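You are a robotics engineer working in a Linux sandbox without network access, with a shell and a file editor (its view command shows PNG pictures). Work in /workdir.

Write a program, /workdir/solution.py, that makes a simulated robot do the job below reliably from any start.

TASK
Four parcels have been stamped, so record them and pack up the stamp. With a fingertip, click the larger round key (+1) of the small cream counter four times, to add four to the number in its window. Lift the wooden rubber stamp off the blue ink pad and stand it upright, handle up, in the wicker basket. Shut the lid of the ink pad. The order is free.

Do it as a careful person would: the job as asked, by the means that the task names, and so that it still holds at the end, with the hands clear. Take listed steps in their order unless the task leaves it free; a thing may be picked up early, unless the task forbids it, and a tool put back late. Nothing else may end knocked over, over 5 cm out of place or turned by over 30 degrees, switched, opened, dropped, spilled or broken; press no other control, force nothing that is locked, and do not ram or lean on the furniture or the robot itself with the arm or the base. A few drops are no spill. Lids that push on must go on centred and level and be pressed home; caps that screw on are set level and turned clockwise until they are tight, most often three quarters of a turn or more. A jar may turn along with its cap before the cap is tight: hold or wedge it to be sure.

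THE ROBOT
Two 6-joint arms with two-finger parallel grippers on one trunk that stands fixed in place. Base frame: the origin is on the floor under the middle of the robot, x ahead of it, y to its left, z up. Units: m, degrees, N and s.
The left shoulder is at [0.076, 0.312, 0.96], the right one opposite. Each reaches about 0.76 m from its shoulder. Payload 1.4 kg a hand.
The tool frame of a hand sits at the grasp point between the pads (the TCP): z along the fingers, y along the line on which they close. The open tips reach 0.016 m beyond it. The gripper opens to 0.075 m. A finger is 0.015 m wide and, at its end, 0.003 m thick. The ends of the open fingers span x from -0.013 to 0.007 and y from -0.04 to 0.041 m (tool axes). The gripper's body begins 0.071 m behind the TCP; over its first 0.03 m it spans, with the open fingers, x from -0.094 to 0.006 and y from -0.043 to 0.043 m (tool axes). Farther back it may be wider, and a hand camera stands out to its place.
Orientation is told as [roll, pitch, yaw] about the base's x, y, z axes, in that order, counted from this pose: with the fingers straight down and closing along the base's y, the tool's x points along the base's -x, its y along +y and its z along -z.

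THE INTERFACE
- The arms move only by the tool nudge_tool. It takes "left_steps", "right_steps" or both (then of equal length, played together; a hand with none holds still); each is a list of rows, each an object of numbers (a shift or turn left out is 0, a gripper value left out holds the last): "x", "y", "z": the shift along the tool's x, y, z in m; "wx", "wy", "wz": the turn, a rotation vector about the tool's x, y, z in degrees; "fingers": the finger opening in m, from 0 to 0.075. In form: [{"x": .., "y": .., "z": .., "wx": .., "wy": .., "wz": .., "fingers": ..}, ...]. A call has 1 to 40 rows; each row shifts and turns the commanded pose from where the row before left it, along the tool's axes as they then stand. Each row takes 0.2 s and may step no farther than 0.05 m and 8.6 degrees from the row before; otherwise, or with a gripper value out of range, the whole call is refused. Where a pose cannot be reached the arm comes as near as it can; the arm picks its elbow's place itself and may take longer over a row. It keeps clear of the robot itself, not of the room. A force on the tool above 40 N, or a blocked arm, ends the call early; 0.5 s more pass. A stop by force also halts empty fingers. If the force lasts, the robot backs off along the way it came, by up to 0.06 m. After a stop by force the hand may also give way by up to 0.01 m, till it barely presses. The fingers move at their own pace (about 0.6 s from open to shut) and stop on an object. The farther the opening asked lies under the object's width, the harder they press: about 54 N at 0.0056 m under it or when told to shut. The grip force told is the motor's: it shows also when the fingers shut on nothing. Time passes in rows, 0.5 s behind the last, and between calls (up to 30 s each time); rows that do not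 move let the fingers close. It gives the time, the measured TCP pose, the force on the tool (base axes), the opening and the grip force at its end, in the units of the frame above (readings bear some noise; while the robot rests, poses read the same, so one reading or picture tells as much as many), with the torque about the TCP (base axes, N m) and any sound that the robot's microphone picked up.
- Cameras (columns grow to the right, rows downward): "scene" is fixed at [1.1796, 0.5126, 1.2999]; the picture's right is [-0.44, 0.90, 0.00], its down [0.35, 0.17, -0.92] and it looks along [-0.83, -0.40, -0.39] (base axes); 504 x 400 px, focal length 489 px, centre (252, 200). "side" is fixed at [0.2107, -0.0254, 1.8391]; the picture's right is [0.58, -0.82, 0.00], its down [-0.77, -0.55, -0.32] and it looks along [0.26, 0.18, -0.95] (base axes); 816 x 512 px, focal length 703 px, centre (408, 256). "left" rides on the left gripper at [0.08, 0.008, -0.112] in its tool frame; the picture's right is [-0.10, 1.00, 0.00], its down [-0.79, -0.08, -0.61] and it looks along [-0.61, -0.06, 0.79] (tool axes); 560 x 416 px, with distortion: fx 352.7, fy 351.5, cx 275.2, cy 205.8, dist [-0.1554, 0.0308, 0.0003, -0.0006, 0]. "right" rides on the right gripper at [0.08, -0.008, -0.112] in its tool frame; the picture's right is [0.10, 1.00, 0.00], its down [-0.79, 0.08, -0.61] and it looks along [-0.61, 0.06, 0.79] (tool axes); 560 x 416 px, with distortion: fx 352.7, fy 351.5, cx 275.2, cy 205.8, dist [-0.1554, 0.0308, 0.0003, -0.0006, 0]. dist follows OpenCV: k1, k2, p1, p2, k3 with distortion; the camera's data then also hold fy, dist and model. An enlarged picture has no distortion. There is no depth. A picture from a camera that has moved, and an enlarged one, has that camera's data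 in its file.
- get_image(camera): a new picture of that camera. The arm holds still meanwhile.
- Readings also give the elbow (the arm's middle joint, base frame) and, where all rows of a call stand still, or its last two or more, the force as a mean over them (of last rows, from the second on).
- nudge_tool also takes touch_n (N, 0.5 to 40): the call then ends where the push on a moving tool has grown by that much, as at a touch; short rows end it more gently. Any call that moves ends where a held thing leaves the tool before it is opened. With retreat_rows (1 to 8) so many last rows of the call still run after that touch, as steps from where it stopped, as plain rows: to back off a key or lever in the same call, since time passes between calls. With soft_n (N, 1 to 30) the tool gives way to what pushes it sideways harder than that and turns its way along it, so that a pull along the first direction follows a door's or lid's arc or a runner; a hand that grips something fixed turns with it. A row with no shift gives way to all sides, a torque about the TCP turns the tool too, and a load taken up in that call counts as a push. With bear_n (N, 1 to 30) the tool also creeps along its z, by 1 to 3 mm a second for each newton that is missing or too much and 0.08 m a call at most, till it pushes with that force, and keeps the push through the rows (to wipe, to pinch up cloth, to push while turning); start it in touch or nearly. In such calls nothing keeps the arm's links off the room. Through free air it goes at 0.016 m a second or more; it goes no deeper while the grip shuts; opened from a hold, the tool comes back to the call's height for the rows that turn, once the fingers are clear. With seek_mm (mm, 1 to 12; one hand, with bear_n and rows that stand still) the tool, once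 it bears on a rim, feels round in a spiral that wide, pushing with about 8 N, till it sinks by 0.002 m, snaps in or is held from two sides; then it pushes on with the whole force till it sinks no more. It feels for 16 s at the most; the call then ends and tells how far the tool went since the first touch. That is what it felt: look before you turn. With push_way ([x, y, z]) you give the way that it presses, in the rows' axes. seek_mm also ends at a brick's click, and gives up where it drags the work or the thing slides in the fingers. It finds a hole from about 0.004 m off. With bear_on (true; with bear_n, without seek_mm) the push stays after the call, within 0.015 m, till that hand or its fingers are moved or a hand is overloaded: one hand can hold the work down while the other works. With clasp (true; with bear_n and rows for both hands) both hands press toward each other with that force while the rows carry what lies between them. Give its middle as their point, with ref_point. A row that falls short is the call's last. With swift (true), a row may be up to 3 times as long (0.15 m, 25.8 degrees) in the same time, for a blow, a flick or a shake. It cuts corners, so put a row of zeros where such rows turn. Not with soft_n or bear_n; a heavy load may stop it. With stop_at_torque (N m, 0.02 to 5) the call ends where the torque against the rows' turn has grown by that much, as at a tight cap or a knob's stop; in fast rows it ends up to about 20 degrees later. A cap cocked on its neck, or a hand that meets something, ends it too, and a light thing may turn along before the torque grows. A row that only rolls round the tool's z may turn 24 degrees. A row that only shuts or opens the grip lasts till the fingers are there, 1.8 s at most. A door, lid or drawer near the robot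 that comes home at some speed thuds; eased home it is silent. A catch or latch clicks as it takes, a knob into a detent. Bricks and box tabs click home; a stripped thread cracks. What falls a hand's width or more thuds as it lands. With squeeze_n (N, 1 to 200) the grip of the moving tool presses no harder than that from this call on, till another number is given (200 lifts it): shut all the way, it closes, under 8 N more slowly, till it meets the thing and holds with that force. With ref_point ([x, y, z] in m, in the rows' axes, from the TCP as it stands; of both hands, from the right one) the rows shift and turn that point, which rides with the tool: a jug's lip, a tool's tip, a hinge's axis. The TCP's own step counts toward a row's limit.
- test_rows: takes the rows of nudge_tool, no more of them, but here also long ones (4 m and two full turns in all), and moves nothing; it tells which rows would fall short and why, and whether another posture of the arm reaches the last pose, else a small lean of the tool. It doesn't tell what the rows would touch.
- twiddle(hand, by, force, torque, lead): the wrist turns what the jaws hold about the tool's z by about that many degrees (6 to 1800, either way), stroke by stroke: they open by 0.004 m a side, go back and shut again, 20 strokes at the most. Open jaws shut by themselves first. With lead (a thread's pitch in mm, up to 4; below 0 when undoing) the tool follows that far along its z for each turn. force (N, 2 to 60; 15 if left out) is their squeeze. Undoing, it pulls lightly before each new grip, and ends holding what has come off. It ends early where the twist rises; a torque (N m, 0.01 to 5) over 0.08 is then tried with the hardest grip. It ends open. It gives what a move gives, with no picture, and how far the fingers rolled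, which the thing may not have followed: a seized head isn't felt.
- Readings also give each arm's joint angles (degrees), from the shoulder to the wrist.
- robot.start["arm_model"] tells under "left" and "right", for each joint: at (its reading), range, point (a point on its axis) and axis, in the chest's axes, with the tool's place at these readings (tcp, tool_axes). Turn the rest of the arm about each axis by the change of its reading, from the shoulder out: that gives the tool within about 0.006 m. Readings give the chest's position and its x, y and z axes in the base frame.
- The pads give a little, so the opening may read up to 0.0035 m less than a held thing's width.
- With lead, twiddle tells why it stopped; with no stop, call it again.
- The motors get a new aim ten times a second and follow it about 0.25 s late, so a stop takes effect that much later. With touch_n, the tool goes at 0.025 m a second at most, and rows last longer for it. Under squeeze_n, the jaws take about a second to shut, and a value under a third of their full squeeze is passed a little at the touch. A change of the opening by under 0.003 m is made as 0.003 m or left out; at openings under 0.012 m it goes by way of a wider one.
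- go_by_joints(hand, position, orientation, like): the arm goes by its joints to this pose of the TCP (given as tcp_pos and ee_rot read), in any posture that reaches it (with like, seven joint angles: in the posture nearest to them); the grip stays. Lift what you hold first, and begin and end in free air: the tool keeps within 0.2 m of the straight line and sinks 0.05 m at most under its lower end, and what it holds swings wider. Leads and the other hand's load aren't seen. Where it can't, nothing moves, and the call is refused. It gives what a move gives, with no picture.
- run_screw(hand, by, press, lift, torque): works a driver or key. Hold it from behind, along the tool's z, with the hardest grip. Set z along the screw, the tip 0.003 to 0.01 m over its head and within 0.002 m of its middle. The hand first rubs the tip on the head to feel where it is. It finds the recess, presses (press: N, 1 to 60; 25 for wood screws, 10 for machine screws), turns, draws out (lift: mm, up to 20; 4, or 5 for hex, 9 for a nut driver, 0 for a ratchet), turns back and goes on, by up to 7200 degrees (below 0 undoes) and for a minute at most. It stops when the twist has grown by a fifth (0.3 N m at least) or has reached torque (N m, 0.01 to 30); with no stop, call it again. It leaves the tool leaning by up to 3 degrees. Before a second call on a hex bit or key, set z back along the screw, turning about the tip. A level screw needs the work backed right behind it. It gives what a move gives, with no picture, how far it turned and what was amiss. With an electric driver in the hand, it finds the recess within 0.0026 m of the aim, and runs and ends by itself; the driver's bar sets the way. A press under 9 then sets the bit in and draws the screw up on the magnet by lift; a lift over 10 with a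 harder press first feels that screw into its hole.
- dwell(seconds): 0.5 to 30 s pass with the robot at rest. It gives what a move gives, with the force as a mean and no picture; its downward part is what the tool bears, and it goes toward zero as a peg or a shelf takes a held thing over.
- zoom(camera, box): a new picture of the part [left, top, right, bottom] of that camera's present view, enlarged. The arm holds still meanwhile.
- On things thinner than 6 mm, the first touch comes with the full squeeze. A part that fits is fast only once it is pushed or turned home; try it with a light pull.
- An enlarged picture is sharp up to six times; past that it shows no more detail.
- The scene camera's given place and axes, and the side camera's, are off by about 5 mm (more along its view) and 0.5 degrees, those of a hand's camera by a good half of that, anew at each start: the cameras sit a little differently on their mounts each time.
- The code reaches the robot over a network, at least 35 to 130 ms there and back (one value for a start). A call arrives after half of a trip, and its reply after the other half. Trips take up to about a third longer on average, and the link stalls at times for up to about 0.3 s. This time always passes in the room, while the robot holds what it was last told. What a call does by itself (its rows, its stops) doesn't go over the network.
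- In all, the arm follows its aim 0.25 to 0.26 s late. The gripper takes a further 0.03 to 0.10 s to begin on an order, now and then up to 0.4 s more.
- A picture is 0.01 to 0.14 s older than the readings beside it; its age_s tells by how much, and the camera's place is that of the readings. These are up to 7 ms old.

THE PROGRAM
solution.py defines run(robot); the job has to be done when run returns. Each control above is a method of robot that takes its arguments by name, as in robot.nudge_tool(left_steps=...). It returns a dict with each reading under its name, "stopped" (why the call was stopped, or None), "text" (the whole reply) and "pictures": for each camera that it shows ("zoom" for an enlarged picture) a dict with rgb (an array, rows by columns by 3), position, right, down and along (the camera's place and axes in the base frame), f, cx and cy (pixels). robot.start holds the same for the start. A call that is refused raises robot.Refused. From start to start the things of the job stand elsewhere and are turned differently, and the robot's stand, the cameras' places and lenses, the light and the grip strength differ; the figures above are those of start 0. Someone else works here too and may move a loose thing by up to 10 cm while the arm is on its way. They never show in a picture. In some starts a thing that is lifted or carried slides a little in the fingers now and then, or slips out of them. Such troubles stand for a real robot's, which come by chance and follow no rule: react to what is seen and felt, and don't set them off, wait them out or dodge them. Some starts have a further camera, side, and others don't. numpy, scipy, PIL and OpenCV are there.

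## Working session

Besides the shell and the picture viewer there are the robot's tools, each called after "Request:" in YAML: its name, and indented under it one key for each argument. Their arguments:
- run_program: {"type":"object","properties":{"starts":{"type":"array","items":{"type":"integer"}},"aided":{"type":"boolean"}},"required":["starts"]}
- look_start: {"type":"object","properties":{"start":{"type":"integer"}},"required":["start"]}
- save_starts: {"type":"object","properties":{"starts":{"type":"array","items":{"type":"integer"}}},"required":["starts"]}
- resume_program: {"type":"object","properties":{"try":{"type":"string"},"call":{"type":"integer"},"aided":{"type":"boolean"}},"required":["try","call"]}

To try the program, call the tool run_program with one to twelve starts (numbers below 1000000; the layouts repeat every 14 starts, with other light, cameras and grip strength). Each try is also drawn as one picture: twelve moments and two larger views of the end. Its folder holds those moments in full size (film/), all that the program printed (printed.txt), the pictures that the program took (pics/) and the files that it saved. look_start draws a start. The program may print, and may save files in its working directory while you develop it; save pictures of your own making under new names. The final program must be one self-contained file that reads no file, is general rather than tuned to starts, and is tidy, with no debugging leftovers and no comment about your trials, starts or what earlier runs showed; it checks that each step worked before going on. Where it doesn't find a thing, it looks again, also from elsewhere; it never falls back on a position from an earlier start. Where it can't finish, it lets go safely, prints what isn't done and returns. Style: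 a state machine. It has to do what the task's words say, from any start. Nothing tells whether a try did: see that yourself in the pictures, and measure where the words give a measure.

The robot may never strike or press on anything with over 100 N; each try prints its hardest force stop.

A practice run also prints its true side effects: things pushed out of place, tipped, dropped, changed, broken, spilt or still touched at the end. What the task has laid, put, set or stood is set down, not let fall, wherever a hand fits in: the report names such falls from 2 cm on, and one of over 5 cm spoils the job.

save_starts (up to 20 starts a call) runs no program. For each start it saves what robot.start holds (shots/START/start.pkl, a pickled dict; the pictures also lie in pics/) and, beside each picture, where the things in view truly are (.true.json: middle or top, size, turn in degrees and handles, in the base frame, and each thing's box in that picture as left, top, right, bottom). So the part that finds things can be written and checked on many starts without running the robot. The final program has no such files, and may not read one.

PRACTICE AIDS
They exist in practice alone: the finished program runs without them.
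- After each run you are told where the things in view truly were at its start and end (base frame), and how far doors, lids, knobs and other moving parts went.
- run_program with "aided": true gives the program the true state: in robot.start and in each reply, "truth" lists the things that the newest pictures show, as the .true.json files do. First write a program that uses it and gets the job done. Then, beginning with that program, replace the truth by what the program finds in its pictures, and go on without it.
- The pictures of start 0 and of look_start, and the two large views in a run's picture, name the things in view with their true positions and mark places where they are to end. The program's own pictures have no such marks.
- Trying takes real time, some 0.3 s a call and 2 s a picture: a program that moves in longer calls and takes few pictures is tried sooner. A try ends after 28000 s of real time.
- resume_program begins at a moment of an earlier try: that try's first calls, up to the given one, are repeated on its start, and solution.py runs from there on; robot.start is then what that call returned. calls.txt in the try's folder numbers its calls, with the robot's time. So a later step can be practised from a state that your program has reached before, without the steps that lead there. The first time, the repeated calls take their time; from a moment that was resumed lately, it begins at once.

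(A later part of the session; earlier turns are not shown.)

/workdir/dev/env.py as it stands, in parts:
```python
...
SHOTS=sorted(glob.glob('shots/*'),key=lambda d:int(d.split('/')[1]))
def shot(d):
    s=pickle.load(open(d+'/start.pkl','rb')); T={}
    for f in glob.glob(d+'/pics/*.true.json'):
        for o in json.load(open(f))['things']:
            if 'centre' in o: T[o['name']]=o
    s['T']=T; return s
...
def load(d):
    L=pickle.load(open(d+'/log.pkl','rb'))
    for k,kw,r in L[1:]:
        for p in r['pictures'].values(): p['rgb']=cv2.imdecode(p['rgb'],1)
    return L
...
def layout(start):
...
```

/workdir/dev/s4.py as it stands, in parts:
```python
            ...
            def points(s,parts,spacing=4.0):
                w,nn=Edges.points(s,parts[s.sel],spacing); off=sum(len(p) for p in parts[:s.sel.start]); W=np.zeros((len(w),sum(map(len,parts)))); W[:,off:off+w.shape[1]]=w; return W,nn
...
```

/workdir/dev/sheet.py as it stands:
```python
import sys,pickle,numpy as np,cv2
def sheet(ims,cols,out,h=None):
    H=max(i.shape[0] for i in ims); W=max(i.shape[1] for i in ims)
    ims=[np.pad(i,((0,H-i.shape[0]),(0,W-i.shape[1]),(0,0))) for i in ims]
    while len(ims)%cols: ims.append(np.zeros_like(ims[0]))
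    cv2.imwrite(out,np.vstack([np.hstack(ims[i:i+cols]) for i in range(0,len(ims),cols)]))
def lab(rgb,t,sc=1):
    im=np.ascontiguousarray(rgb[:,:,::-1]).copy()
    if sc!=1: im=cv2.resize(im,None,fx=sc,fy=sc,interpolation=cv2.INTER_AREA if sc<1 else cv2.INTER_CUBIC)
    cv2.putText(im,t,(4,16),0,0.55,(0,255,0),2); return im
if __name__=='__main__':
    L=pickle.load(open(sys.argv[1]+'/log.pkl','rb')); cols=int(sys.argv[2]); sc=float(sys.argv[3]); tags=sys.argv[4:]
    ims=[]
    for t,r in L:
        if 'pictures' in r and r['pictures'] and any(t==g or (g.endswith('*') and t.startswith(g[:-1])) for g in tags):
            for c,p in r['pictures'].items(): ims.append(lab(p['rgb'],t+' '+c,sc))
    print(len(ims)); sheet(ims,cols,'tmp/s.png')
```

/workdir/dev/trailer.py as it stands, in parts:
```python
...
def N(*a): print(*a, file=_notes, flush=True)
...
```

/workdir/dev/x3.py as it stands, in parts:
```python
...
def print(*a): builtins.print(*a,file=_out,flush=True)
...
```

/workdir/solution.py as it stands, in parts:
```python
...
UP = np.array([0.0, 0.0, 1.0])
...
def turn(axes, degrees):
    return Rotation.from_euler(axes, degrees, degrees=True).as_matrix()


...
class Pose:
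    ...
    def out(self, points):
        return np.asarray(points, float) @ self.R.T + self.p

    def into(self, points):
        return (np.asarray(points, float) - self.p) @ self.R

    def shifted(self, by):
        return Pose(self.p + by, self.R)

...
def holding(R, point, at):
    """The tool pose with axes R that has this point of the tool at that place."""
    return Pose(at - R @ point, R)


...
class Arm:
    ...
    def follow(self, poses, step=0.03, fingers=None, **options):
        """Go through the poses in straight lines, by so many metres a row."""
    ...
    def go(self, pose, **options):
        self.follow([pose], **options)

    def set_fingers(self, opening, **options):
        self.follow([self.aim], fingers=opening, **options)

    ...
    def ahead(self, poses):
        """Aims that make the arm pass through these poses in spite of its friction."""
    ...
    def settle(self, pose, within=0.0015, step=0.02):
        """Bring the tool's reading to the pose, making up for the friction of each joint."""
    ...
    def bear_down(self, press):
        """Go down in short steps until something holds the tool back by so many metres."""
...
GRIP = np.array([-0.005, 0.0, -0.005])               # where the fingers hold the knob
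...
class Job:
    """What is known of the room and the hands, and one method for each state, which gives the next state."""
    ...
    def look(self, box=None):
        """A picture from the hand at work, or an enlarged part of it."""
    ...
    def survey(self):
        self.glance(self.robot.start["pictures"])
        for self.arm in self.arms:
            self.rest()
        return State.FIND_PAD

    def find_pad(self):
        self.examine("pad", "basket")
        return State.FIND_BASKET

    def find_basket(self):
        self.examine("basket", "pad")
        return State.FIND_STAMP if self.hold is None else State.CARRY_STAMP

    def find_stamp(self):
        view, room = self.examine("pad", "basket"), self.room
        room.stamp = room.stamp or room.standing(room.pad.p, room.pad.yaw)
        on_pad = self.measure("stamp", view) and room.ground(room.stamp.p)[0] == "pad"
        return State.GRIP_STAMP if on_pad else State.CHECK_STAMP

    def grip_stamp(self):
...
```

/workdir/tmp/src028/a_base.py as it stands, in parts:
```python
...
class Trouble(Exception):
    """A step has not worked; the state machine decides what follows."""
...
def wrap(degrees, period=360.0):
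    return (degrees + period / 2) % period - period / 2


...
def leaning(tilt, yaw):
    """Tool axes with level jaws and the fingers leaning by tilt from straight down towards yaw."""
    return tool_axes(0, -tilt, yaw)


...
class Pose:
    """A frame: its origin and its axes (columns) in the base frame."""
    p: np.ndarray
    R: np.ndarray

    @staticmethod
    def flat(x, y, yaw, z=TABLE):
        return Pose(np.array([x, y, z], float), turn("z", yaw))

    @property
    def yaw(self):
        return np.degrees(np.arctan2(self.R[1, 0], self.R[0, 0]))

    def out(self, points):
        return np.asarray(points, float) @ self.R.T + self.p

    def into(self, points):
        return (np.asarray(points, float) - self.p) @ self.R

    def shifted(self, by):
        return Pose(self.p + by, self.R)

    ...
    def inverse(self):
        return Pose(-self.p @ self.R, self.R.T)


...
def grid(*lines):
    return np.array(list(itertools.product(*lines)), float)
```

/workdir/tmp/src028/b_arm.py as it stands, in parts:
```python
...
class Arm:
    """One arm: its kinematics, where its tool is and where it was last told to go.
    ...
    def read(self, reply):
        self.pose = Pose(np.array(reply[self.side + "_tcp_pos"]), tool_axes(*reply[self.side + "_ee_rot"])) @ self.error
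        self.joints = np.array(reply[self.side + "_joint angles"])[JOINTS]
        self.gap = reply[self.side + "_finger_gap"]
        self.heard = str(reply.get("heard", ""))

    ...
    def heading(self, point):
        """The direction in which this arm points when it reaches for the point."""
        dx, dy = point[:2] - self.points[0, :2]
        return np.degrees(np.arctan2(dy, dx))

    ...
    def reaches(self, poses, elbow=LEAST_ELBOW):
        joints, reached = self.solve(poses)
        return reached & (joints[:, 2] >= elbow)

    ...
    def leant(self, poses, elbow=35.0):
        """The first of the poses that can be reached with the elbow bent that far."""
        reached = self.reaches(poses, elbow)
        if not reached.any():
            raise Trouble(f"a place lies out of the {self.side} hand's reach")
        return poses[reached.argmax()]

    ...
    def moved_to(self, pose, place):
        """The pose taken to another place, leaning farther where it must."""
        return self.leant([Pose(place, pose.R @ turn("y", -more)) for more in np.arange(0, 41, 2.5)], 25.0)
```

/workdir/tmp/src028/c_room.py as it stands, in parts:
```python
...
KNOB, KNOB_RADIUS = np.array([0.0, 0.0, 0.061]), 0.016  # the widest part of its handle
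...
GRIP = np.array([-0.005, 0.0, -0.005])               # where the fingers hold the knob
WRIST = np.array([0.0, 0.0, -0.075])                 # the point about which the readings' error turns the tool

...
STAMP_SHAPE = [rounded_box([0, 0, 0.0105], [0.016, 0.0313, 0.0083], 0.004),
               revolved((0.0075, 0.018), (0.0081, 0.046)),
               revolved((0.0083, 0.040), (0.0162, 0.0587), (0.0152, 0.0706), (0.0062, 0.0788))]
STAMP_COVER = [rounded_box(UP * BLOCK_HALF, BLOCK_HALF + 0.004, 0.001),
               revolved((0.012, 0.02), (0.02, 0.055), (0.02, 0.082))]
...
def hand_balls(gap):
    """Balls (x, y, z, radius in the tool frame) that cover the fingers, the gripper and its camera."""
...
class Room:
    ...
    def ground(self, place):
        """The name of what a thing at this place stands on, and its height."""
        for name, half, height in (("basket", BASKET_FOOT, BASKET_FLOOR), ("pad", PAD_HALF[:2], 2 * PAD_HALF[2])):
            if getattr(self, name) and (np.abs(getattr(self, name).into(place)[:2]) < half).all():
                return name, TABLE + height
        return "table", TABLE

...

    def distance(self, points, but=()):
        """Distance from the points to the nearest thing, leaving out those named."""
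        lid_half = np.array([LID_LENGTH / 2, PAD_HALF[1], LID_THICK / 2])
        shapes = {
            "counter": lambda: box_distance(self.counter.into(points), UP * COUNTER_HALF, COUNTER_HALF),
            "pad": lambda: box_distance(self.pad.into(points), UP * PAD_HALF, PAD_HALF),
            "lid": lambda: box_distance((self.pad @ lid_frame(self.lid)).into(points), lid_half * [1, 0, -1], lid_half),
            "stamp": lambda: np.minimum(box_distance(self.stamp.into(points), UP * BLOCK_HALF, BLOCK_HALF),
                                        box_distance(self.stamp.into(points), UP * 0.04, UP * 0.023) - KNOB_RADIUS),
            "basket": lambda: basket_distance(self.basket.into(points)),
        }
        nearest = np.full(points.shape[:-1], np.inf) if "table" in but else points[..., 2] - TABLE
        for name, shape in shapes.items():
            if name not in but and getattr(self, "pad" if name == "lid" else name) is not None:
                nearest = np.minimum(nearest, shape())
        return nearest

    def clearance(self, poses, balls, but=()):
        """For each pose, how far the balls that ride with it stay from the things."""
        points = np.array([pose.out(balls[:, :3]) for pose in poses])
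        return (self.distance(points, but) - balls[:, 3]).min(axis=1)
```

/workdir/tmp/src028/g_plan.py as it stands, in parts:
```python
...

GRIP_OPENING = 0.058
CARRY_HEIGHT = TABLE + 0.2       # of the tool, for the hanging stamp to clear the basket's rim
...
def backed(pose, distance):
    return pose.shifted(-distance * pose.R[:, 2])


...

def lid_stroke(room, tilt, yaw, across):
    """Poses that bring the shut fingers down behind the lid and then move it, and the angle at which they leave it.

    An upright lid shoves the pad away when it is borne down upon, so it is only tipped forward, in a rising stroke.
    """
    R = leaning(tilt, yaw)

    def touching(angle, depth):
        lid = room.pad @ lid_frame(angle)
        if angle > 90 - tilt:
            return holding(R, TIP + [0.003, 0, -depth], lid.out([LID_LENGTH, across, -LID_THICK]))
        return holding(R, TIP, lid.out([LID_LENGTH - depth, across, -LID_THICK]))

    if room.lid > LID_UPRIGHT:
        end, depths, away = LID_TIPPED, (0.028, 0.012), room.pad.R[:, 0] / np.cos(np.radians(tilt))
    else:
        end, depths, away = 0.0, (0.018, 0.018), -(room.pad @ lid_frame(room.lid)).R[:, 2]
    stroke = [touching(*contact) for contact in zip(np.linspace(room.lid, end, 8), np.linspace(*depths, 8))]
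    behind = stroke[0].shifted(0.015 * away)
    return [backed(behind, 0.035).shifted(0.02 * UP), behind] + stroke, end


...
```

```bash
cd /workdir && for d in runs/029_*; do grep -v TRUE $d/notes.txt | tail -16 | cut -c1-330; done
```

```text
  26 hold knob [-5.1 -0.4 -5.2] axis [-25.4  -0.4 -51.4] gap 0.0294 sups []
{'name': 'rubber stamp', 'centre': [0.509, 0.03, 0.952], 'size': [0.062, 0.032, 0.078], 'yaw': -90.0, 'tilt': 8, 'foot_top_z': [0.908, 0.995], 'handles': [[0.507, 0.029, 0.973]]}
held tilt 8 centre in tool [12.7  0.6  8.7] gap 0.0294 grip 26.5
leant tilt 54 centre in tool [10.7  2.3  4.3] gap 0.0294 grip 26.7
squeeze 10 tilt 54 centre in tool [11.3  1.   3.8] gap 0.0295 grip 12.1
squeeze 5 tilt 54 centre in tool [10.7  1.3  3.5] gap 0.03 grip 6.8
squeeze 3 tilt 54 centre in tool [10.5  1.3  3.6] gap 0.03 grip 7.1
squeeze 2 tilt 54 centre in tool [10.9  1.5  3.3] gap 0.03 grip 5.9
squeeze 1 tilt 53 centre in tool [10.9  1.8  3.4] gap 0.03 grip 5.7
leant tilt 10 centre in tool [12.   1.8  8.5] gap 0.0294 grip 26.7
squeeze 10 tilt 10 centre in tool [11.9  1.3  8.2] gap 0.0295 grip 12.0
squeeze 5 tilt 10 centre in tool [11.8  1.6  8.1] gap 0.03 grip 6.9
squeeze 3 tilt 10 centre in tool [11.8  1.6  8.1] gap 0.03 grip 7.0
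squeeze 2 tilt 10 centre in tool [12.3  1.4  8.8] gap 0.03 grip 5.8
squeeze 1 tilt 10 centre in tool [11.5  0.6  8.8] gap 0.03 grip 5.7
END call 53 t 63.8 cpu 8.6
  23 hold knob [-6.1 -2.8 -1.8] axis [-25.9  -2.2 -51.1] gap 0.0294 sups []
{'name': 'rubber stamp', 'centre': [0.511, 0.033, 0.955], 'size': [0.062, 0.032, 0.078], 'yaw': -89.0, 'tilt': 8, 'foot_top_z': [0.912, 0.998], 'handles': [[0.508, 0.031, 0.977]]}
held tilt 8 centre in tool [13.6  2.5 10.9] gap 0.0294 grip 27.2
leant tilt 53 centre in tool [13.   2.7  6.2] gap 0.0294 grip 27.1
squeeze 10 tilt 53 centre in tool [12.9  2.7  6.3] gap 0.0298 grip 12.1
squeeze 5 tilt 53 centre in tool [13.   2.7  6.3] gap 0.0299 grip 6.6
squeeze 3 tilt 53 centre in tool [13.   2.8  6.4] gap 0.0299 grip 6.8
squeeze 2 tilt 53 centre in tool [12.8  2.6  6.4] gap 0.0301 grip 5.8
squeeze 1 tilt 53 centre in tool [12.8  3.3  5.7] gap 0.0301 grip 5.4
leant tilt 9 centre in tool [13.3  1.7 10.4] gap 0.0294 grip 27.5
squeeze 10 tilt 9 centre in tool [13.6  1.6  9.7] gap 0.0298 grip 12.8
squeeze 5 tilt 9 centre in tool [13.5  1.8  9.6] gap 0.0299 grip 6.8
squeeze 3 tilt 9 centre in tool [14.1  1.8 10.5] gap 0.0299 grip 6.2
squeeze 2 tilt 9 centre in tool [14.1  2.  10.4] gap 0.0301 grip 6.0
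squeeze 1 tilt 9 centre in tool [13.4  0.6 10.2] gap 0.0301 grip 4.9
END call 50 t 62.3 cpu 7.9
```

```bash
cd /workdir && cat > dev/swing_mode.py <<'E'

def _tell(robot, job, tag):
    job.look(); o = robot.T['rubber stamp']; a = job.arm
    N(tag, 'tilt', o.get('tilt'), 'centre in tool', a.pose.into(o['centre']) * 1000, 'z', o['foot_top_z'], 'gap', a.gap, 'grip', [r for k, kw, r in _LOG if 'right_gripper_force' in r][-1][a.side + '_gripper_force'])
def _run(robot):
    job = Job(robot); job.survey(); job.find_pad(); job.find_basket(); job.find_stamp(); job.grip_stamp()
    a = job.arm
    for s in (4, 3, 2, 1):
        down = job.taken_at
        a.settle(down.shifted(.02 * UP)); a.follow(a.ahead([down.shifted(0.004 * UP)]), step=0.004); a.bear_down(0.002)
        a.set_fingers(0.042); a.settle(down); _tell(robot, job, 'open')
        a.follow([a.aim] * 10, fingers=0.0, squeeze_n=s); _tell(robot, job, 'squeeze %d' % s)
        up = down.shifted(.04 * UP); a.go(up, step=.01); _tell(robot, job, ' lifted')
        a.go(holding(up.R @ turn('y', 45), GRIP, up.out(GRIP))); a.follow([a.aim] * 5); _tell(robot, job, ' leant')
        a.go(up); _tell(robot, job, ' back')
E
cat src/*.py dev/trailer.py dev/swing_mode.py > solution.py
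```

```text
(no output)
```

Request:
run_program:
  starts: [3]
  aided: true

```text
start 3: the program ran to its end; ended at 56 s after 41 calls; force stops 0; side effects: stamp is still touched; picture: runs/030_start3/film.png
truly, at the start (base frame, m): row key of the counter middle [0.442, 0.208, 0.8], slid to -0.0 (shut 0.0, open 0.002); rubber stamp middle [0.509, 0.03, 0.831], turned -90.0 degrees; work basket top [0.462, -0.176, 0.788], turned -152.0 degrees; lid of the ink pad middle [0.56, 0.03, 0.822], turned to 105.1 degrees (shut 0.0, open 180.0); work basket middle [0.462, -0.176, 0.83], turned -152.0 degrees; ink pad middle [0.509, 0.03, 0.786], turned -90.0 degrees; zero key of the counter middle [0.436, 0.184, 0.8], slid to -0.0 (shut 0.0, open 0.002); lever of the button press middle [0.643, 0.582, 1.087], turned to -0.0 degrees (shut 0.0, open 62.0); row counter middle [0.46, 0.2, 0.79], turned -90.0 degrees
truly, at the end (base frame, m): row key of the counter middle [0.442, 0.208, 0.8], slid to -0.0 (shut 0.0, open 0.002); rubber stamp middle [0.501, 0.029, 0.832], turned -92.0 degrees; work basket top [0.462, -0.176, 0.788], turned -152.0 degrees; lid of the ink pad middle [0.56, 0.03, 0.822], turned to 105.2 degrees (shut 0.0, open 180.0); ink pad middle [0.509, 0.03, 0.786], turned -90.0 degrees; zero key of the counter middle [0.436, 0.184, 0.8], slid to -0.0 (shut 0.0, open 0.002); row counter middle [0.46, 0.2, 0.79], turned -90.0 degrees; ball of ladder ribbon middle [0.713, -0.046, 0.833], turned 75.0 degrees; work basket middle [0.462, -0.176, 0.83], turned -152.0 degrees; spool of waxed cord middle [0.745, 0.056, 0.815], turned 153.0 degrees; slack turn of waxed cord middle [0.736, 0.105, 0.798]; wrapped ball of striped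 viscose middle [0.806, 0.014, 0.835], turned 73.0 degrees; ball of ladder ribbon middle [0.793, -0.077, 0.832], turned 80.0 degrees; roll of cotton twine middle [0.786, -0.163, 0.836], turned 79.0 degrees; spool of braided cord middle [0.858, 0.119, 0.826], turned 97.0 degrees; white peg cap middle [0.863, 0.022, 0.965], turned -88.0 degrees
truly, parts that move: row key of the counter slides from 0 (shut) to 2 (open) mm: -0 at the start, -0 to -0 on the way, -0 at the end; lid of the ink pad turns from 0 (shut) to 180 (open) degrees: 105.1 at the start, 105.1 to 105.2 on the way, 105.2 at the end; zero key of the counter slides from 0 (shut) to 2 (open) mm: -0 at the start, -0 to -0 on the way, -0 at the end; lever of the button press turns from 0 (shut) to 62 (open) degrees: -0 at the start, -0 to -0 on the way, -0 at the end
CRASH 
  File "solution.py", line 214, in follow
    raise Trouble(f"the {self.side} hand did not get there: {reply['stopped'] or 'out of reach'}")
<run_path>.Trouble: the right hand did not get there: stopped in row 5 (right hand): the held thing left the tool; the commanded pose is now the measured one
```

```bash
cd /workdir && for d in runs/030_*; do grep -v TRUE $d/notes.txt | tail -24 | cut -c1-330; done
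```

```text
  12 r stamp sup 0.98 [514.3  39.  792. ] yaw 6  err [-0.3 -0.  -0.8] [-0.7 -1.4  0.2] grip-knob [   7.9   -2.2 -112.9]
GRIP_STAMP call 12 t 22.4 cpu 4.4
  14 r stamp sup 0.89 [516.5  37.9 792. ] yaw 7  err [-0.5 -0.  -1.1] [-1.2 -1.4  0.5] grip-knob [ -3.2   2.4 -58. ]
  20 r stamp sup 0.86 [516.6  34.5 792. ] yaw 7  err [-0.2 -0.  -0.5] [-1.7 -0.7  0.7] grip-knob [-1.6  2.8  0.4]
  23 r stamp sup 0.92 [516.9  33.8 792. ] yaw 6  err [-0.1 -0.  -0.4] [-1.8 -0.7  0.7] grip-knob [0.5 1.5 1.4]
  26 hold knob [-4.5 -0.6 -2.8] axis [-25.2  -0.7 -51.5] gap 0.0295 sups []
open tilt 0 centre in tool [13.3  1.3 13.1] z [0.792, 0.87] gap 0.0416 grip 0.1
squeeze 4 tilt 0 centre in tool [15.6  1.  14.7] z [0.792, 0.87] gap 0.0304 grip 6.1
   STOP 41 stopped in row 5 (right hand): the held thing left the tool; the commanded pose is now the measured one
Traceback (most recent call last):
  File "solution.py", line 1513, in run
    try: _run(_P[0])
         ~~~~^^^^^^^
  File "solution.py", line 1536, in _run
    up = down.shifted(.04 * UP); a.go(up, step=.01); _tell(robot, job, ' lifted')
                                 ~~~~^^^^^^^^^^^^^^
  File "solution.py", line 217, in go
    self.follow([pose], **options)
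    ~~~~~~~~~~~^^^^^^^^^^^^^^^^^^^
  File "solution.py", line 214, in follow
    raise Trouble(f"the {self.side} hand did not get there: {reply['stopped'] or 'out of reach'}")
<run_path>.Trouble: the right hand did not get there: stopped in row 5 (right hand): the held thing left the tool; the commanded pose is now the measured one

END call 41 t 56.4 cpu 6.2
```

```bash
cd /workdir
cat > dev/r1.py <<'E'
exec(open('dev/env.py').read())
s=shot(SHOTS[0]); rb=type('R',(),{'start':s})
arm=Arm(rb,'right'); left=Arm(rb,'left')
# reach map: for place rho along heading 0, low heights: which (tilt, yaw) are reachable
for z in (.80,.845):
  for rho in (.32,.38,.44,.5,.56):
    p=arm.points[0]*[1,1,0]+[rho,0,z]
    print('z',z,'rho',rho)
    for yaw in (0,45,70,90,110,135):
        tl=np.arange(-60,91,10)
        ok=arm.reaches([Pose(p,leaning(t,yaw)) for t in tl],22)
        print('   yaw %3d'%yaw,tl[ok][[0,-1]] if ok.any() else None,end='')
    print()
for k in range(14):
    r=layout(k); print(k,'counter',r.counter.p[:2],'pad',r.pad.p[:2],'basket',r.basket.p[:2],round(r.basket.yaw))
E
python3 dev/r1.py
```

```text
z 0.8 rho 0.32
   yaw   0 [-30  60]   yaw  45 [-40  80]   yaw  70 [-50  70]   yaw  90 [-60  40]   yaw 110 [-60  20]   yaw 135 None
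z 0.8 rho 0.38
   yaw   0 [-20  70]   yaw  45 [-30  80]   yaw  70 [-40  80]   yaw  90 [-60  50]   yaw 110 [-60  20]   yaw 135 None
z 0.8 rho 0.44
   yaw   0 [-10  70]   yaw  45 [-10  80]   yaw  70 [-30  80]   yaw  90 [-60  50]   yaw 110 [-60  20]   yaw 135 None
z 0.8 rho 0.5
   yaw   0 [10 80]   yaw  45 [10 80]   yaw  70 [ 0 80]   yaw  90 [-30  40]   yaw 110 [-60  20]   yaw 135 None
z 0.8 rho 0.56
   yaw   0 [20 80]   yaw  45 [30 90]   yaw  70 [40 80]   yaw  90 None   yaw 110 [-60 -20]   yaw 135 None
z 0.845 rho 0.32
   yaw   0 [-20  60]   yaw  45 [-30  80]   yaw  70 [-50  70]   yaw  90 [-60  40]   yaw 110 [-60  20]   yaw 135 None
z 0.845 rho 0.38
   yaw   0 [-10  70]   yaw  45 [-20  80]   yaw  70 [-40  80]   yaw  90 [-60  50]   yaw 110 [-60  20]   yaw 135 None
z 0.845 rho 0.44
   yaw   0 [ 0 80]   yaw  45 [-10  80]   yaw  70 [-20  80]   yaw  90 [-50  50]   yaw 110 [-60  20]   yaw 135 None
z 0.845 rho 0.5
   yaw   0 [10 80]   yaw  45 [10 90]   yaw  70 [ 0 80]   yaw  90 [-30  30]   yaw 110 [-60  10]   yaw 135 None
z 0.845 rho 0.56
   yaw   0 [20 90]   yaw  45 [30 90]   yaw  70 [50 80]   yaw  90 None   yaw 110 [-60 -30]   yaw 135 None
0 counter [0.56 0.2 ] pad [0.58 0.03] basket [ 0.58 -0.18] 96
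1 counter [0.46 0.15] pad [ 0.43 -0.12] basket [ 0.41 -0.36] 74
2 counter [0.46 0.25] pad [ 0.43 -0.1 ] basket [ 0.44 -0.36] -143
3 counter [0.46 0.2 ] pad [0.51 0.03] basket [ 0.46 -0.18] -152
4 counter [0.51 0.25] pad [0.48 0.03] basket [ 0.56 -0.19] 2
5 counter [0.51 0.2 ] pad [0.45 0.03] basket [ 0.43 -0.17] 90
6 counter [0.51 0.2 ] pad [ 0.48 -0.08] basket [ 0.54 -0.36] 150
7 counter [0.46 0.25] pad [ 0.43 -0.02] basket [ 0.43 -0.33] 94
8 counter [0.51 0.2 ] pad [ 0.48 -0.12] basket [ 0.51 -0.51] 110
9 counter [0.51 0.15] pad [ 0.51 -0.02] basket [ 0.51 -0.27] -61
10 counter [0.51 0.2 ] pad [0.48 0.07] basket [ 0.51 -0.3 ] 42
11 counter [0.56 0.15] pad [0.53 0.05] basket [ 0.63 -0.21] -80
12 counter [0.56 0.25] pad [0.53 0.01] basket [ 0.6  -0.29] 124
13 counter [0.51 0.15] pad [ 0.43 -0.02] basket [ 0.55 -0.4 ] -127
```

```bash
cd /workdir && python3 - <<'E'
exec(open('dev/env.py').read())
import collections
# all other things near the work area, per layout
for k in range(14):
    T={}
    for d in SHOTS:
        if int(d.split('/')[1])%14==k:
            for f in glob.glob(d+'/pics/*.true.json'):
                for o in json.load(open(f))['things']:
                    if 'centre' in o and o['centre'][0]-max(o['size'][:2])/2<.70 and -.7<o['centre'][1]<.5 and not any(w in o['name'] for w in ('counter','pad','stamp','work basket')): T[o['name'],tuple(o['centre'])]=o
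    print(k,[(n[:14],np.round(c,2).tolist(),np.round(o['size'],2).tolist()) for (n,c),o in T.items()][:4])
ims=[lab(shot(SHOTS[i])['pictures']['scene']['rgb'],SHOTS[i],.8) for i in range(0,12,2)]
sheet(ims,3,'tmp/s.png')
E
```

```text
Traceback (most recent call last):
  File "<stdin>", line 10, in <module>
KeyError: 'size'
```

```bash
cd /workdir && python3 - <<'E'
exec(open('dev/env.py').read())
for k in range(0,14):
    T={}
    for d in SHOTS:
        if int(d.split('/')[1])%14==k:
            for f in glob.glob(d+'/pics/*.true.json'):
                for o in json.load(open(f))['things']:
                    if 'centre' in o and o['centre'][0]<.76 and -.7<o['centre'][1]<.5 and not any(w in o['name'] for w in ('counter','pad','stamp','work basket')): T[o['name'],tuple(o['centre'])]=o
    L=sorted(T.items(),key=lambda kv:kv[0][1][0])[:2]
    print(k,[(n[:14],np.round(c,2).tolist()) for (n,c),o in L])
ims=[lab(shot(SHOTS[i])['pictures']['scene']['rgb'],SHOTS[i],.8) for i in range(0,12,2)]
sheet(ims,3,'tmp/s.png')
E
```

```text
0 []
1 []
2 []
3 []
4 []
5 []
6 []
7 []
8 []
9 []
10 []
11 []
12 []
13 []
```

View /workdir/tmp/s.png

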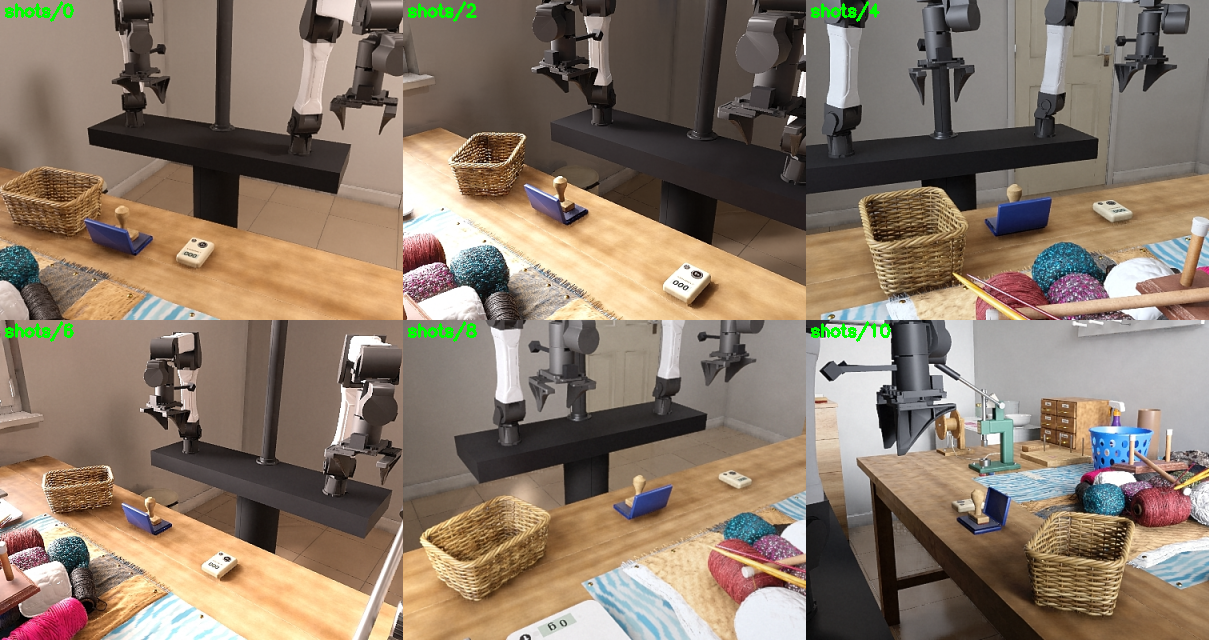

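```bash
cd /workdir && grep -H -E "LANDED2|SLIP" runs/024_*/notes.txt | cut -c1-150; python3 - <<'E'
exec(open('dev/env.py').read())
ims=[]
for d in sorted(glob.glob('runs/024_*')):
    L=load(d); P=[(i,r) for i,(k,kw,r) in enumerate(L) if k=='get_image' and kw['camera'] in('left','right')]
    i,r=P[-1]; o=r['T']['rubber stamp']
    if o['centre'][2]>.7:
        for i,r in P[-2:]:
            for c,p in r['pictures'].items(): ims.append(lab(p['rgb'],f"{d[-7:]} {i}",.6))
L=load('runs/028_start5603')
for i in (31,35): ims.append(lab(L[i][2]['pictures']['right']['rgb'],f'5603 {i}',.6))
sheet(ims,4,'tmp/s.png')
E
```

```text
runs/024_start15/notes.txt:   SLIP at [ 401.7 -361.7  976.6]
runs/024_start15/notes.txt:LANDED2 [0.374, -0.362, 0.827] -126.0 0
runs/024_start16/notes.txt:   SLIP at [ 417.9 -104.4  881.8]
runs/024_start16/notes.txt:LANDED2 [0.3, -0.17, 1.044] -90.0 2
runs/024_start16/notes.txt:    job.face(c, WIDE); job.face(c, .12 * UP); o = robot.T['rubber stamp']; N('LANDED2', o['centre'], o['yaw'], o.get('tilt'
runs/024_start20/notes.txt:   SLIP at [ 457.3 -143.2  985.2]
runs/024_start20/notes.txt:    job.face(c, WIDE); job.face(c, .12 * UP); o = robot.T['rubber stamp']; N('LANDED2', o['centre'], o['yaw'], o.get('tilt'
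runs/024_start22/notes.txt:   SLIP at [ 454.6 -130.5  934.6]
runs/024_start22/notes.txt:LANDED2 [0.518, -0.129, 0.804] -86.0 98
runs/024_start23/notes.txt:   SLIP at [476.2 -34.  979.2]
runs/024_start23/notes.txt:LANDED2 [0.402, -0.033, 0.796] -115.0 89
runs/024_start24/notes.txt:   SLIP at [469.8  -7.  987.1]
runs/024_start24/notes.txt:    job.face(c, WIDE); job.face(c, .12 * UP); o = robot.T['rubber stamp']; N('LANDED2', o['centre'], o['yaw'], o.get('tilt'
runs/024_start25/notes.txt:   SLIP at [510.6  35.4 952.7]
runs/024_start25/notes.txt:LANDED2 [0.515, 0.042, 0.831] -90.0 0
runs/024_start25/notes.txt:   SLIP at [ 532.4 -190.8 1026. ]
runs/024_start25/notes.txt:LANDED2 [0.483, -0.11, 0.796] -96.0 89
runs/024_start27/notes.txt:   SLIP at [407.8 -28.8 923.1]
runs/024_start27/notes.txt:    job.face(c, WIDE); job.face(c, .12 * UP); o = robot.T['rubber stamp']; N('LANDED2', o['centre'], o['yaw'], o.get('tilt'
```

View /workdir/tmp/s.png

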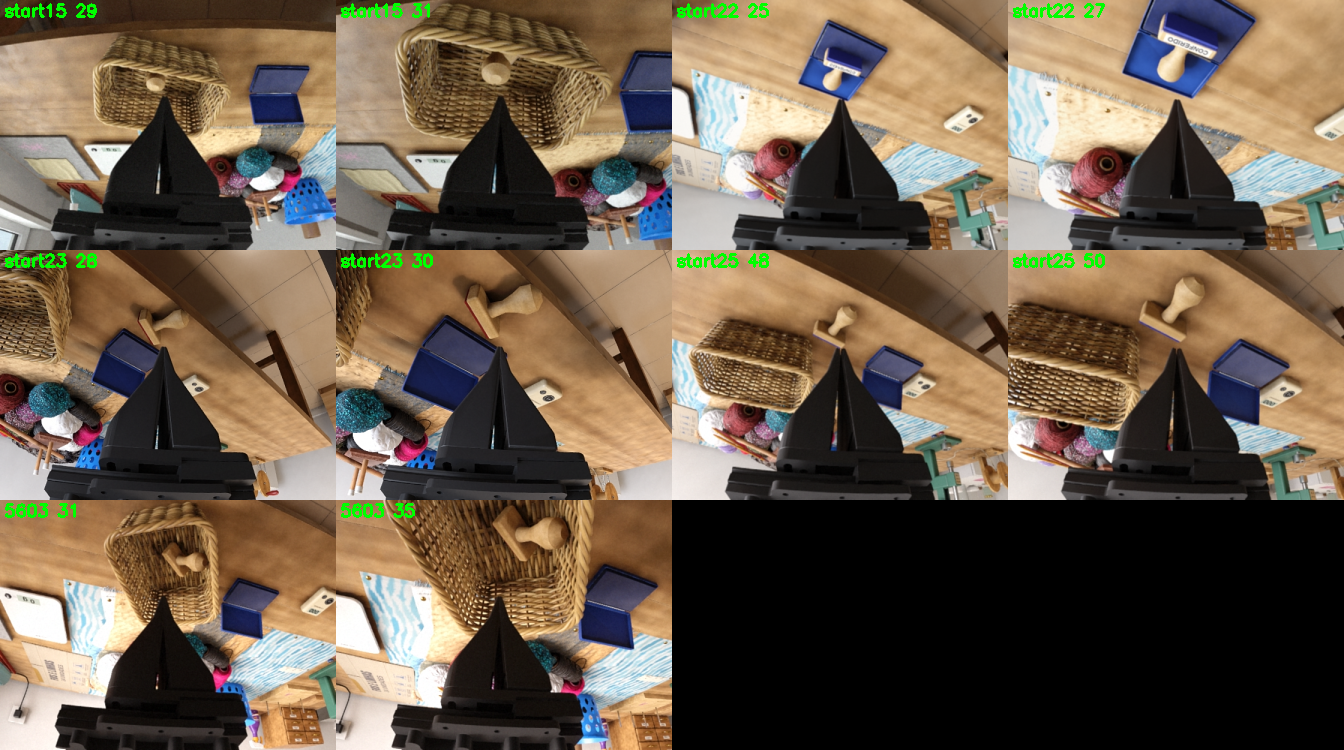

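```bash
cd /workdir && cp -r src tmp/src029 && python3 - <<'E'
import re
def sub(f,a,b,n=1):
    s=open(f).read(); assert s.count(a)>=1,(f,a); assert n!=1 or s.count(a)==1,(f,a,s.count(a)); open(f,'w').write(s.replace(a,b))
sub('src/a_base.py','''    def out(self, points):''','''    @property
    def tilt(self):
        return np.degrees(np.arccos(np.clip(self.R[2, 2], -1, 1)))

    def out(self, points):''')
sub('src/b_arm.py','''        return self.leant([Pose(place, pose.R @ turn("y", -more)) for more in np.arange(0, 41, 2.5)], 25.0)''',
'''        ahead = turn("z", self.heading(place))
        leans = [ahead @ turn("y", -more) @ ahead.T for more in np.arange(0, 41, 2.5)]
        return self.leant([Pose(place, lean @ pose.R) for lean in leans], 25.0)''')
sub('src/c_room.py','''WRIST = np''','''TIP_GRIP = np.array([-0.003, 0.0, 0.006])            # where they hold it when it lies on the ground
WRIST = np''')
sub('src/c_room.py','''    def distance(self, points, but=()):''','''    def resting(self, stamp):
        """The stamp's pose shifted up or down until its lowest point is on the ground."""
        lowest = stamp.out(STAMP_POINTS)[:, 2].min()
        return stamp.shifted((self.ground(stamp.out(KNOB / 2))[1] - lowest) * UP)

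    def distance(self, points, but=()):''')
sub('src/c_room.py','''STAMP_COVER = ''','''STAMP_POINTS = np.vstack([*STAMP_SHAPE, grid((-0.014, 0.014), (-0.029, 0.029), [0])])
STAMP_COVER = ''')
sub('src/g_plan.py','''def lid_stroke(''','''def plan_righting(arm, room, hold):
    """The tool pose that sets the held stamp on the pad, as upright as the hand allows, and the room for the hand."""
    side = np.sign(hold.R[0, 2])
    choices = grid(np.arange(0, 41, 10), np.arange(0, 360, 15))
    poses = []
    for lean, yaw in choices:
        tool = turn("z", yaw) @ hold.R.T @ turn("y", -side * lean)
        poses.append(room.resting(Pose(room.pad.p, tool @ hold.R)) @ hold.inverse())
    space = room.clearance(poses, hand_balls(GRIP_OPENING), ["stamp"])
    space[~(arm.reaches(poses, 28.0) & arm.reaches([pose.shifted(0.05 * UP) for pose in poses], 28.0))] = -1.0
    best = np.argmax(np.minimum(space, 0.015) - 4e-4 * choices[:, 0])
    return poses[best], space[best]


def plan_rescue(arm, room):
    """A pose with the fingertips round the knob of a fallen stamp from which it can be stood on the pad."""
    turns = [room.stamp.R @ leaning(*angles) for angles in grid(np.arange(-110, 111, 10), np.arange(0, 360, 10))]
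    poses = [holding(R, TIP_GRIP, room.stamp.out(KNOB)) for R in turns if R[2, 2] < -0.5]
    space = np.min([room.clearance([backed(pose, back) for pose in poses], hand_balls(TIP_OPENING), ["stamp"])
                    for back in (0, 0.025)], axis=0)
    space[~arm.reaches(poses, 25.0)] = -1.0
    along = np.array([-pose.R[:, 2] @ room.stamp.R[:, 2] for pose in poses])
    for best in np.argsort(-np.minimum(space, 0.008) - 0.004 * along)[:12]:
        if space[best] > -0.004 and plan_righting(arm, room, poses[best].inverse() @ room.stamp)[1] > 0.003:
            return poses[best]
    raise Trouble("there is no way for the hand to stand the fallen stamp up")


def lid_stroke(''')
sub('src/g_plan.py','''GRIP_OPENING = 0.058''','''GRIP_OPENING, TIP_OPENING = 0.058, 0.046''')
E
cat > dev/r2.py <<'E'
exec(open('dev/env.py').read())
s=shot(SHOTS[0]); rb=type('R',(),{'start':s})
arms=[Arm(rb,'left'),Arm(rb,'right')]
def case(i):
    rng=np.random.default_rng(i); room=layout(i%14); inb=i%2==0 if False else rng.random()<.5
    for _ in range(3000):
        az=rng.uniform(0,360); inc=rng.uniform(35,90) if inb and rng.random()<.4 else 90
        c=room.basket.out(rng.uniform(-.06,.06,3)) if inb else room.pad.p+rng.uniform(0,.7)*(room.basket.p-room.pad.p)+rng.normal(size=3)*.04
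        R=turn('z',az)@turn('y',inc); st=room.resting(Pose(c-R@(KNOB/2),R))
        d=room.distance(st.out(STAMP_POINTS),['stamp','table']).min()
        if d>0 and (room.ground(c)[0]=='basket')==inb and (inc==90 or room.distance(st.out(KNOB)[None],['stamp','table'])[0]<.021): break
    else: return None
    room.stamp=st; out=[]
    for arm in sorted(arms,key=lambda a:max(np.linalg.norm((p-a.points[0])[:2]) for p in (c,room.basket.p))):
        t=time.time()
        try:
            g=plan_rescue(arm,room); hold=g.inverse()@st; d,sp=plan_righting(arm,room,hold)
            psi=np.degrees(np.arctan2(-hold.R[0,2],-hold.R[2,2]))
            out.append((1,round(psi),round((d@hold).tilt),round(sp*1000),round(time.time()-t,1)))
        except Trouble: out.append((0,))
        if len(out)==1: rel=round(wrap(az-arm.heading(c))); rho=round(np.linalg.norm((c-arm.points[0])[:2]),2)
        if out[-1][0]: break
    return inb,round(inc),rel,rho,out
if __name__=='__main__':
    with Pool(2) as p: R=[r for r in p.map(case,range(int(sys.argv[1]))) if r]
    for inb in (0,1):
        Q=[r for r in R if r[0]==inb]; print('basket' if inb else 'table',len(Q),'first arm',sum(r[4][0][0] for r in Q),'either',sum(r[4][-1][0] for r in Q),'leans',np.bincount([r[4][-1][2]//10 for r in Q if r[4][-1][0]]))
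        print('  fails',sorted((r[2],float(r[3]),r[1]) for r in Q if not r[4][0][0]))
    print([r[4][-1][1:] for r in R if r[4][-1][0]][:30])
E
export OMP_NUM_THREADS=1 OPENBLAS_NUM_THREADS=1; time python3 dev/r2.py 140
```

```text
table 84 first arm 60 either 61 leans [28  6 15  6  6]
  fails [(-165, 0.47, 90), (-109, 0.6, 90), (-107, 0.54, 90), (-106, 0.5, 90), (-97, 0.58, 90), (-94, 0.48, 90), (-94, 0.52, 90), (-93, 0.49, 90), (-44, 0.58, 90), (-40, 0.38, 90), (-37, 0.6, 90), (-22, 0.57, 90), (-12, 0.47, 90), (-6, 0.63, 90), (-2, 0.56, 90), (0, 0.52, 90), (8, 0.54, 90), (19, 0.57, 90), (29, 0.5, 90), (42, 0.66, 90), (56, 0.66, 90), (75, 0.69, 90), (140, 0.58, 90), (158, 0.54, 90)]
basket 56 first arm 41 either 41 leans [ 3 16 10  4  8]
  fails [(-117, 0.58, 90), (-92, 0.54, 90), (-65, 0.42, 90), (-45, 0.53, 90), (-38, 0.58, 90), (-35, 0.52, 90), (-22, 0.38, 90), (-11, 0.41, 90), (-8, 0.35, 90), (40, 0.52, 90), (62, 0.46, 90), (69, 0.57, 90), (83, 0.38, 90), (109, 0.51, 77), (170, 0.4, 90)]
[(-40, 0, 18, 0.4), (110, 40, 11, 0.4), (-80, 30, 3, 0.5), (-40, 0, 27, 0.4), (90, 20, 11, 0.3), (-80, 10, 14, 0.3), (90, 20, 11, 0.3), (110, 40, 11, 0.3), (110, 40, 5, 0.3), (-90, 20, 10, 0.4), (50, 0, 42, 0.4), (100, 40, 17, 0.5), (-40, 0, 18, 0.3), (-40, 0, 29, 0.3), (100, 30, 9, 0.4), (-70, 10, 23, 0.3), (-90, 20, 9, 0.5), (70, 10, 23, 0.4), (-40, 0, 27, 0.3), (-80, 30, 4, 0.4), (110, 40, 9, 0.3), (50, 0, 32, 0.3), (110, 40, 5, 0.4), (-80, 10, 17, 0.5), (-40, 0, 32, 0.3), (-80, 20, 10, 0.5), (-80, 10, 15, 0.3), (-80, 10, 15, 0.3), (-40, 0, 25, 0.3), (110, 40, 10, 0.3)]
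real	0m27.746s
user	0m53.217s
sys	0m0.141s
```

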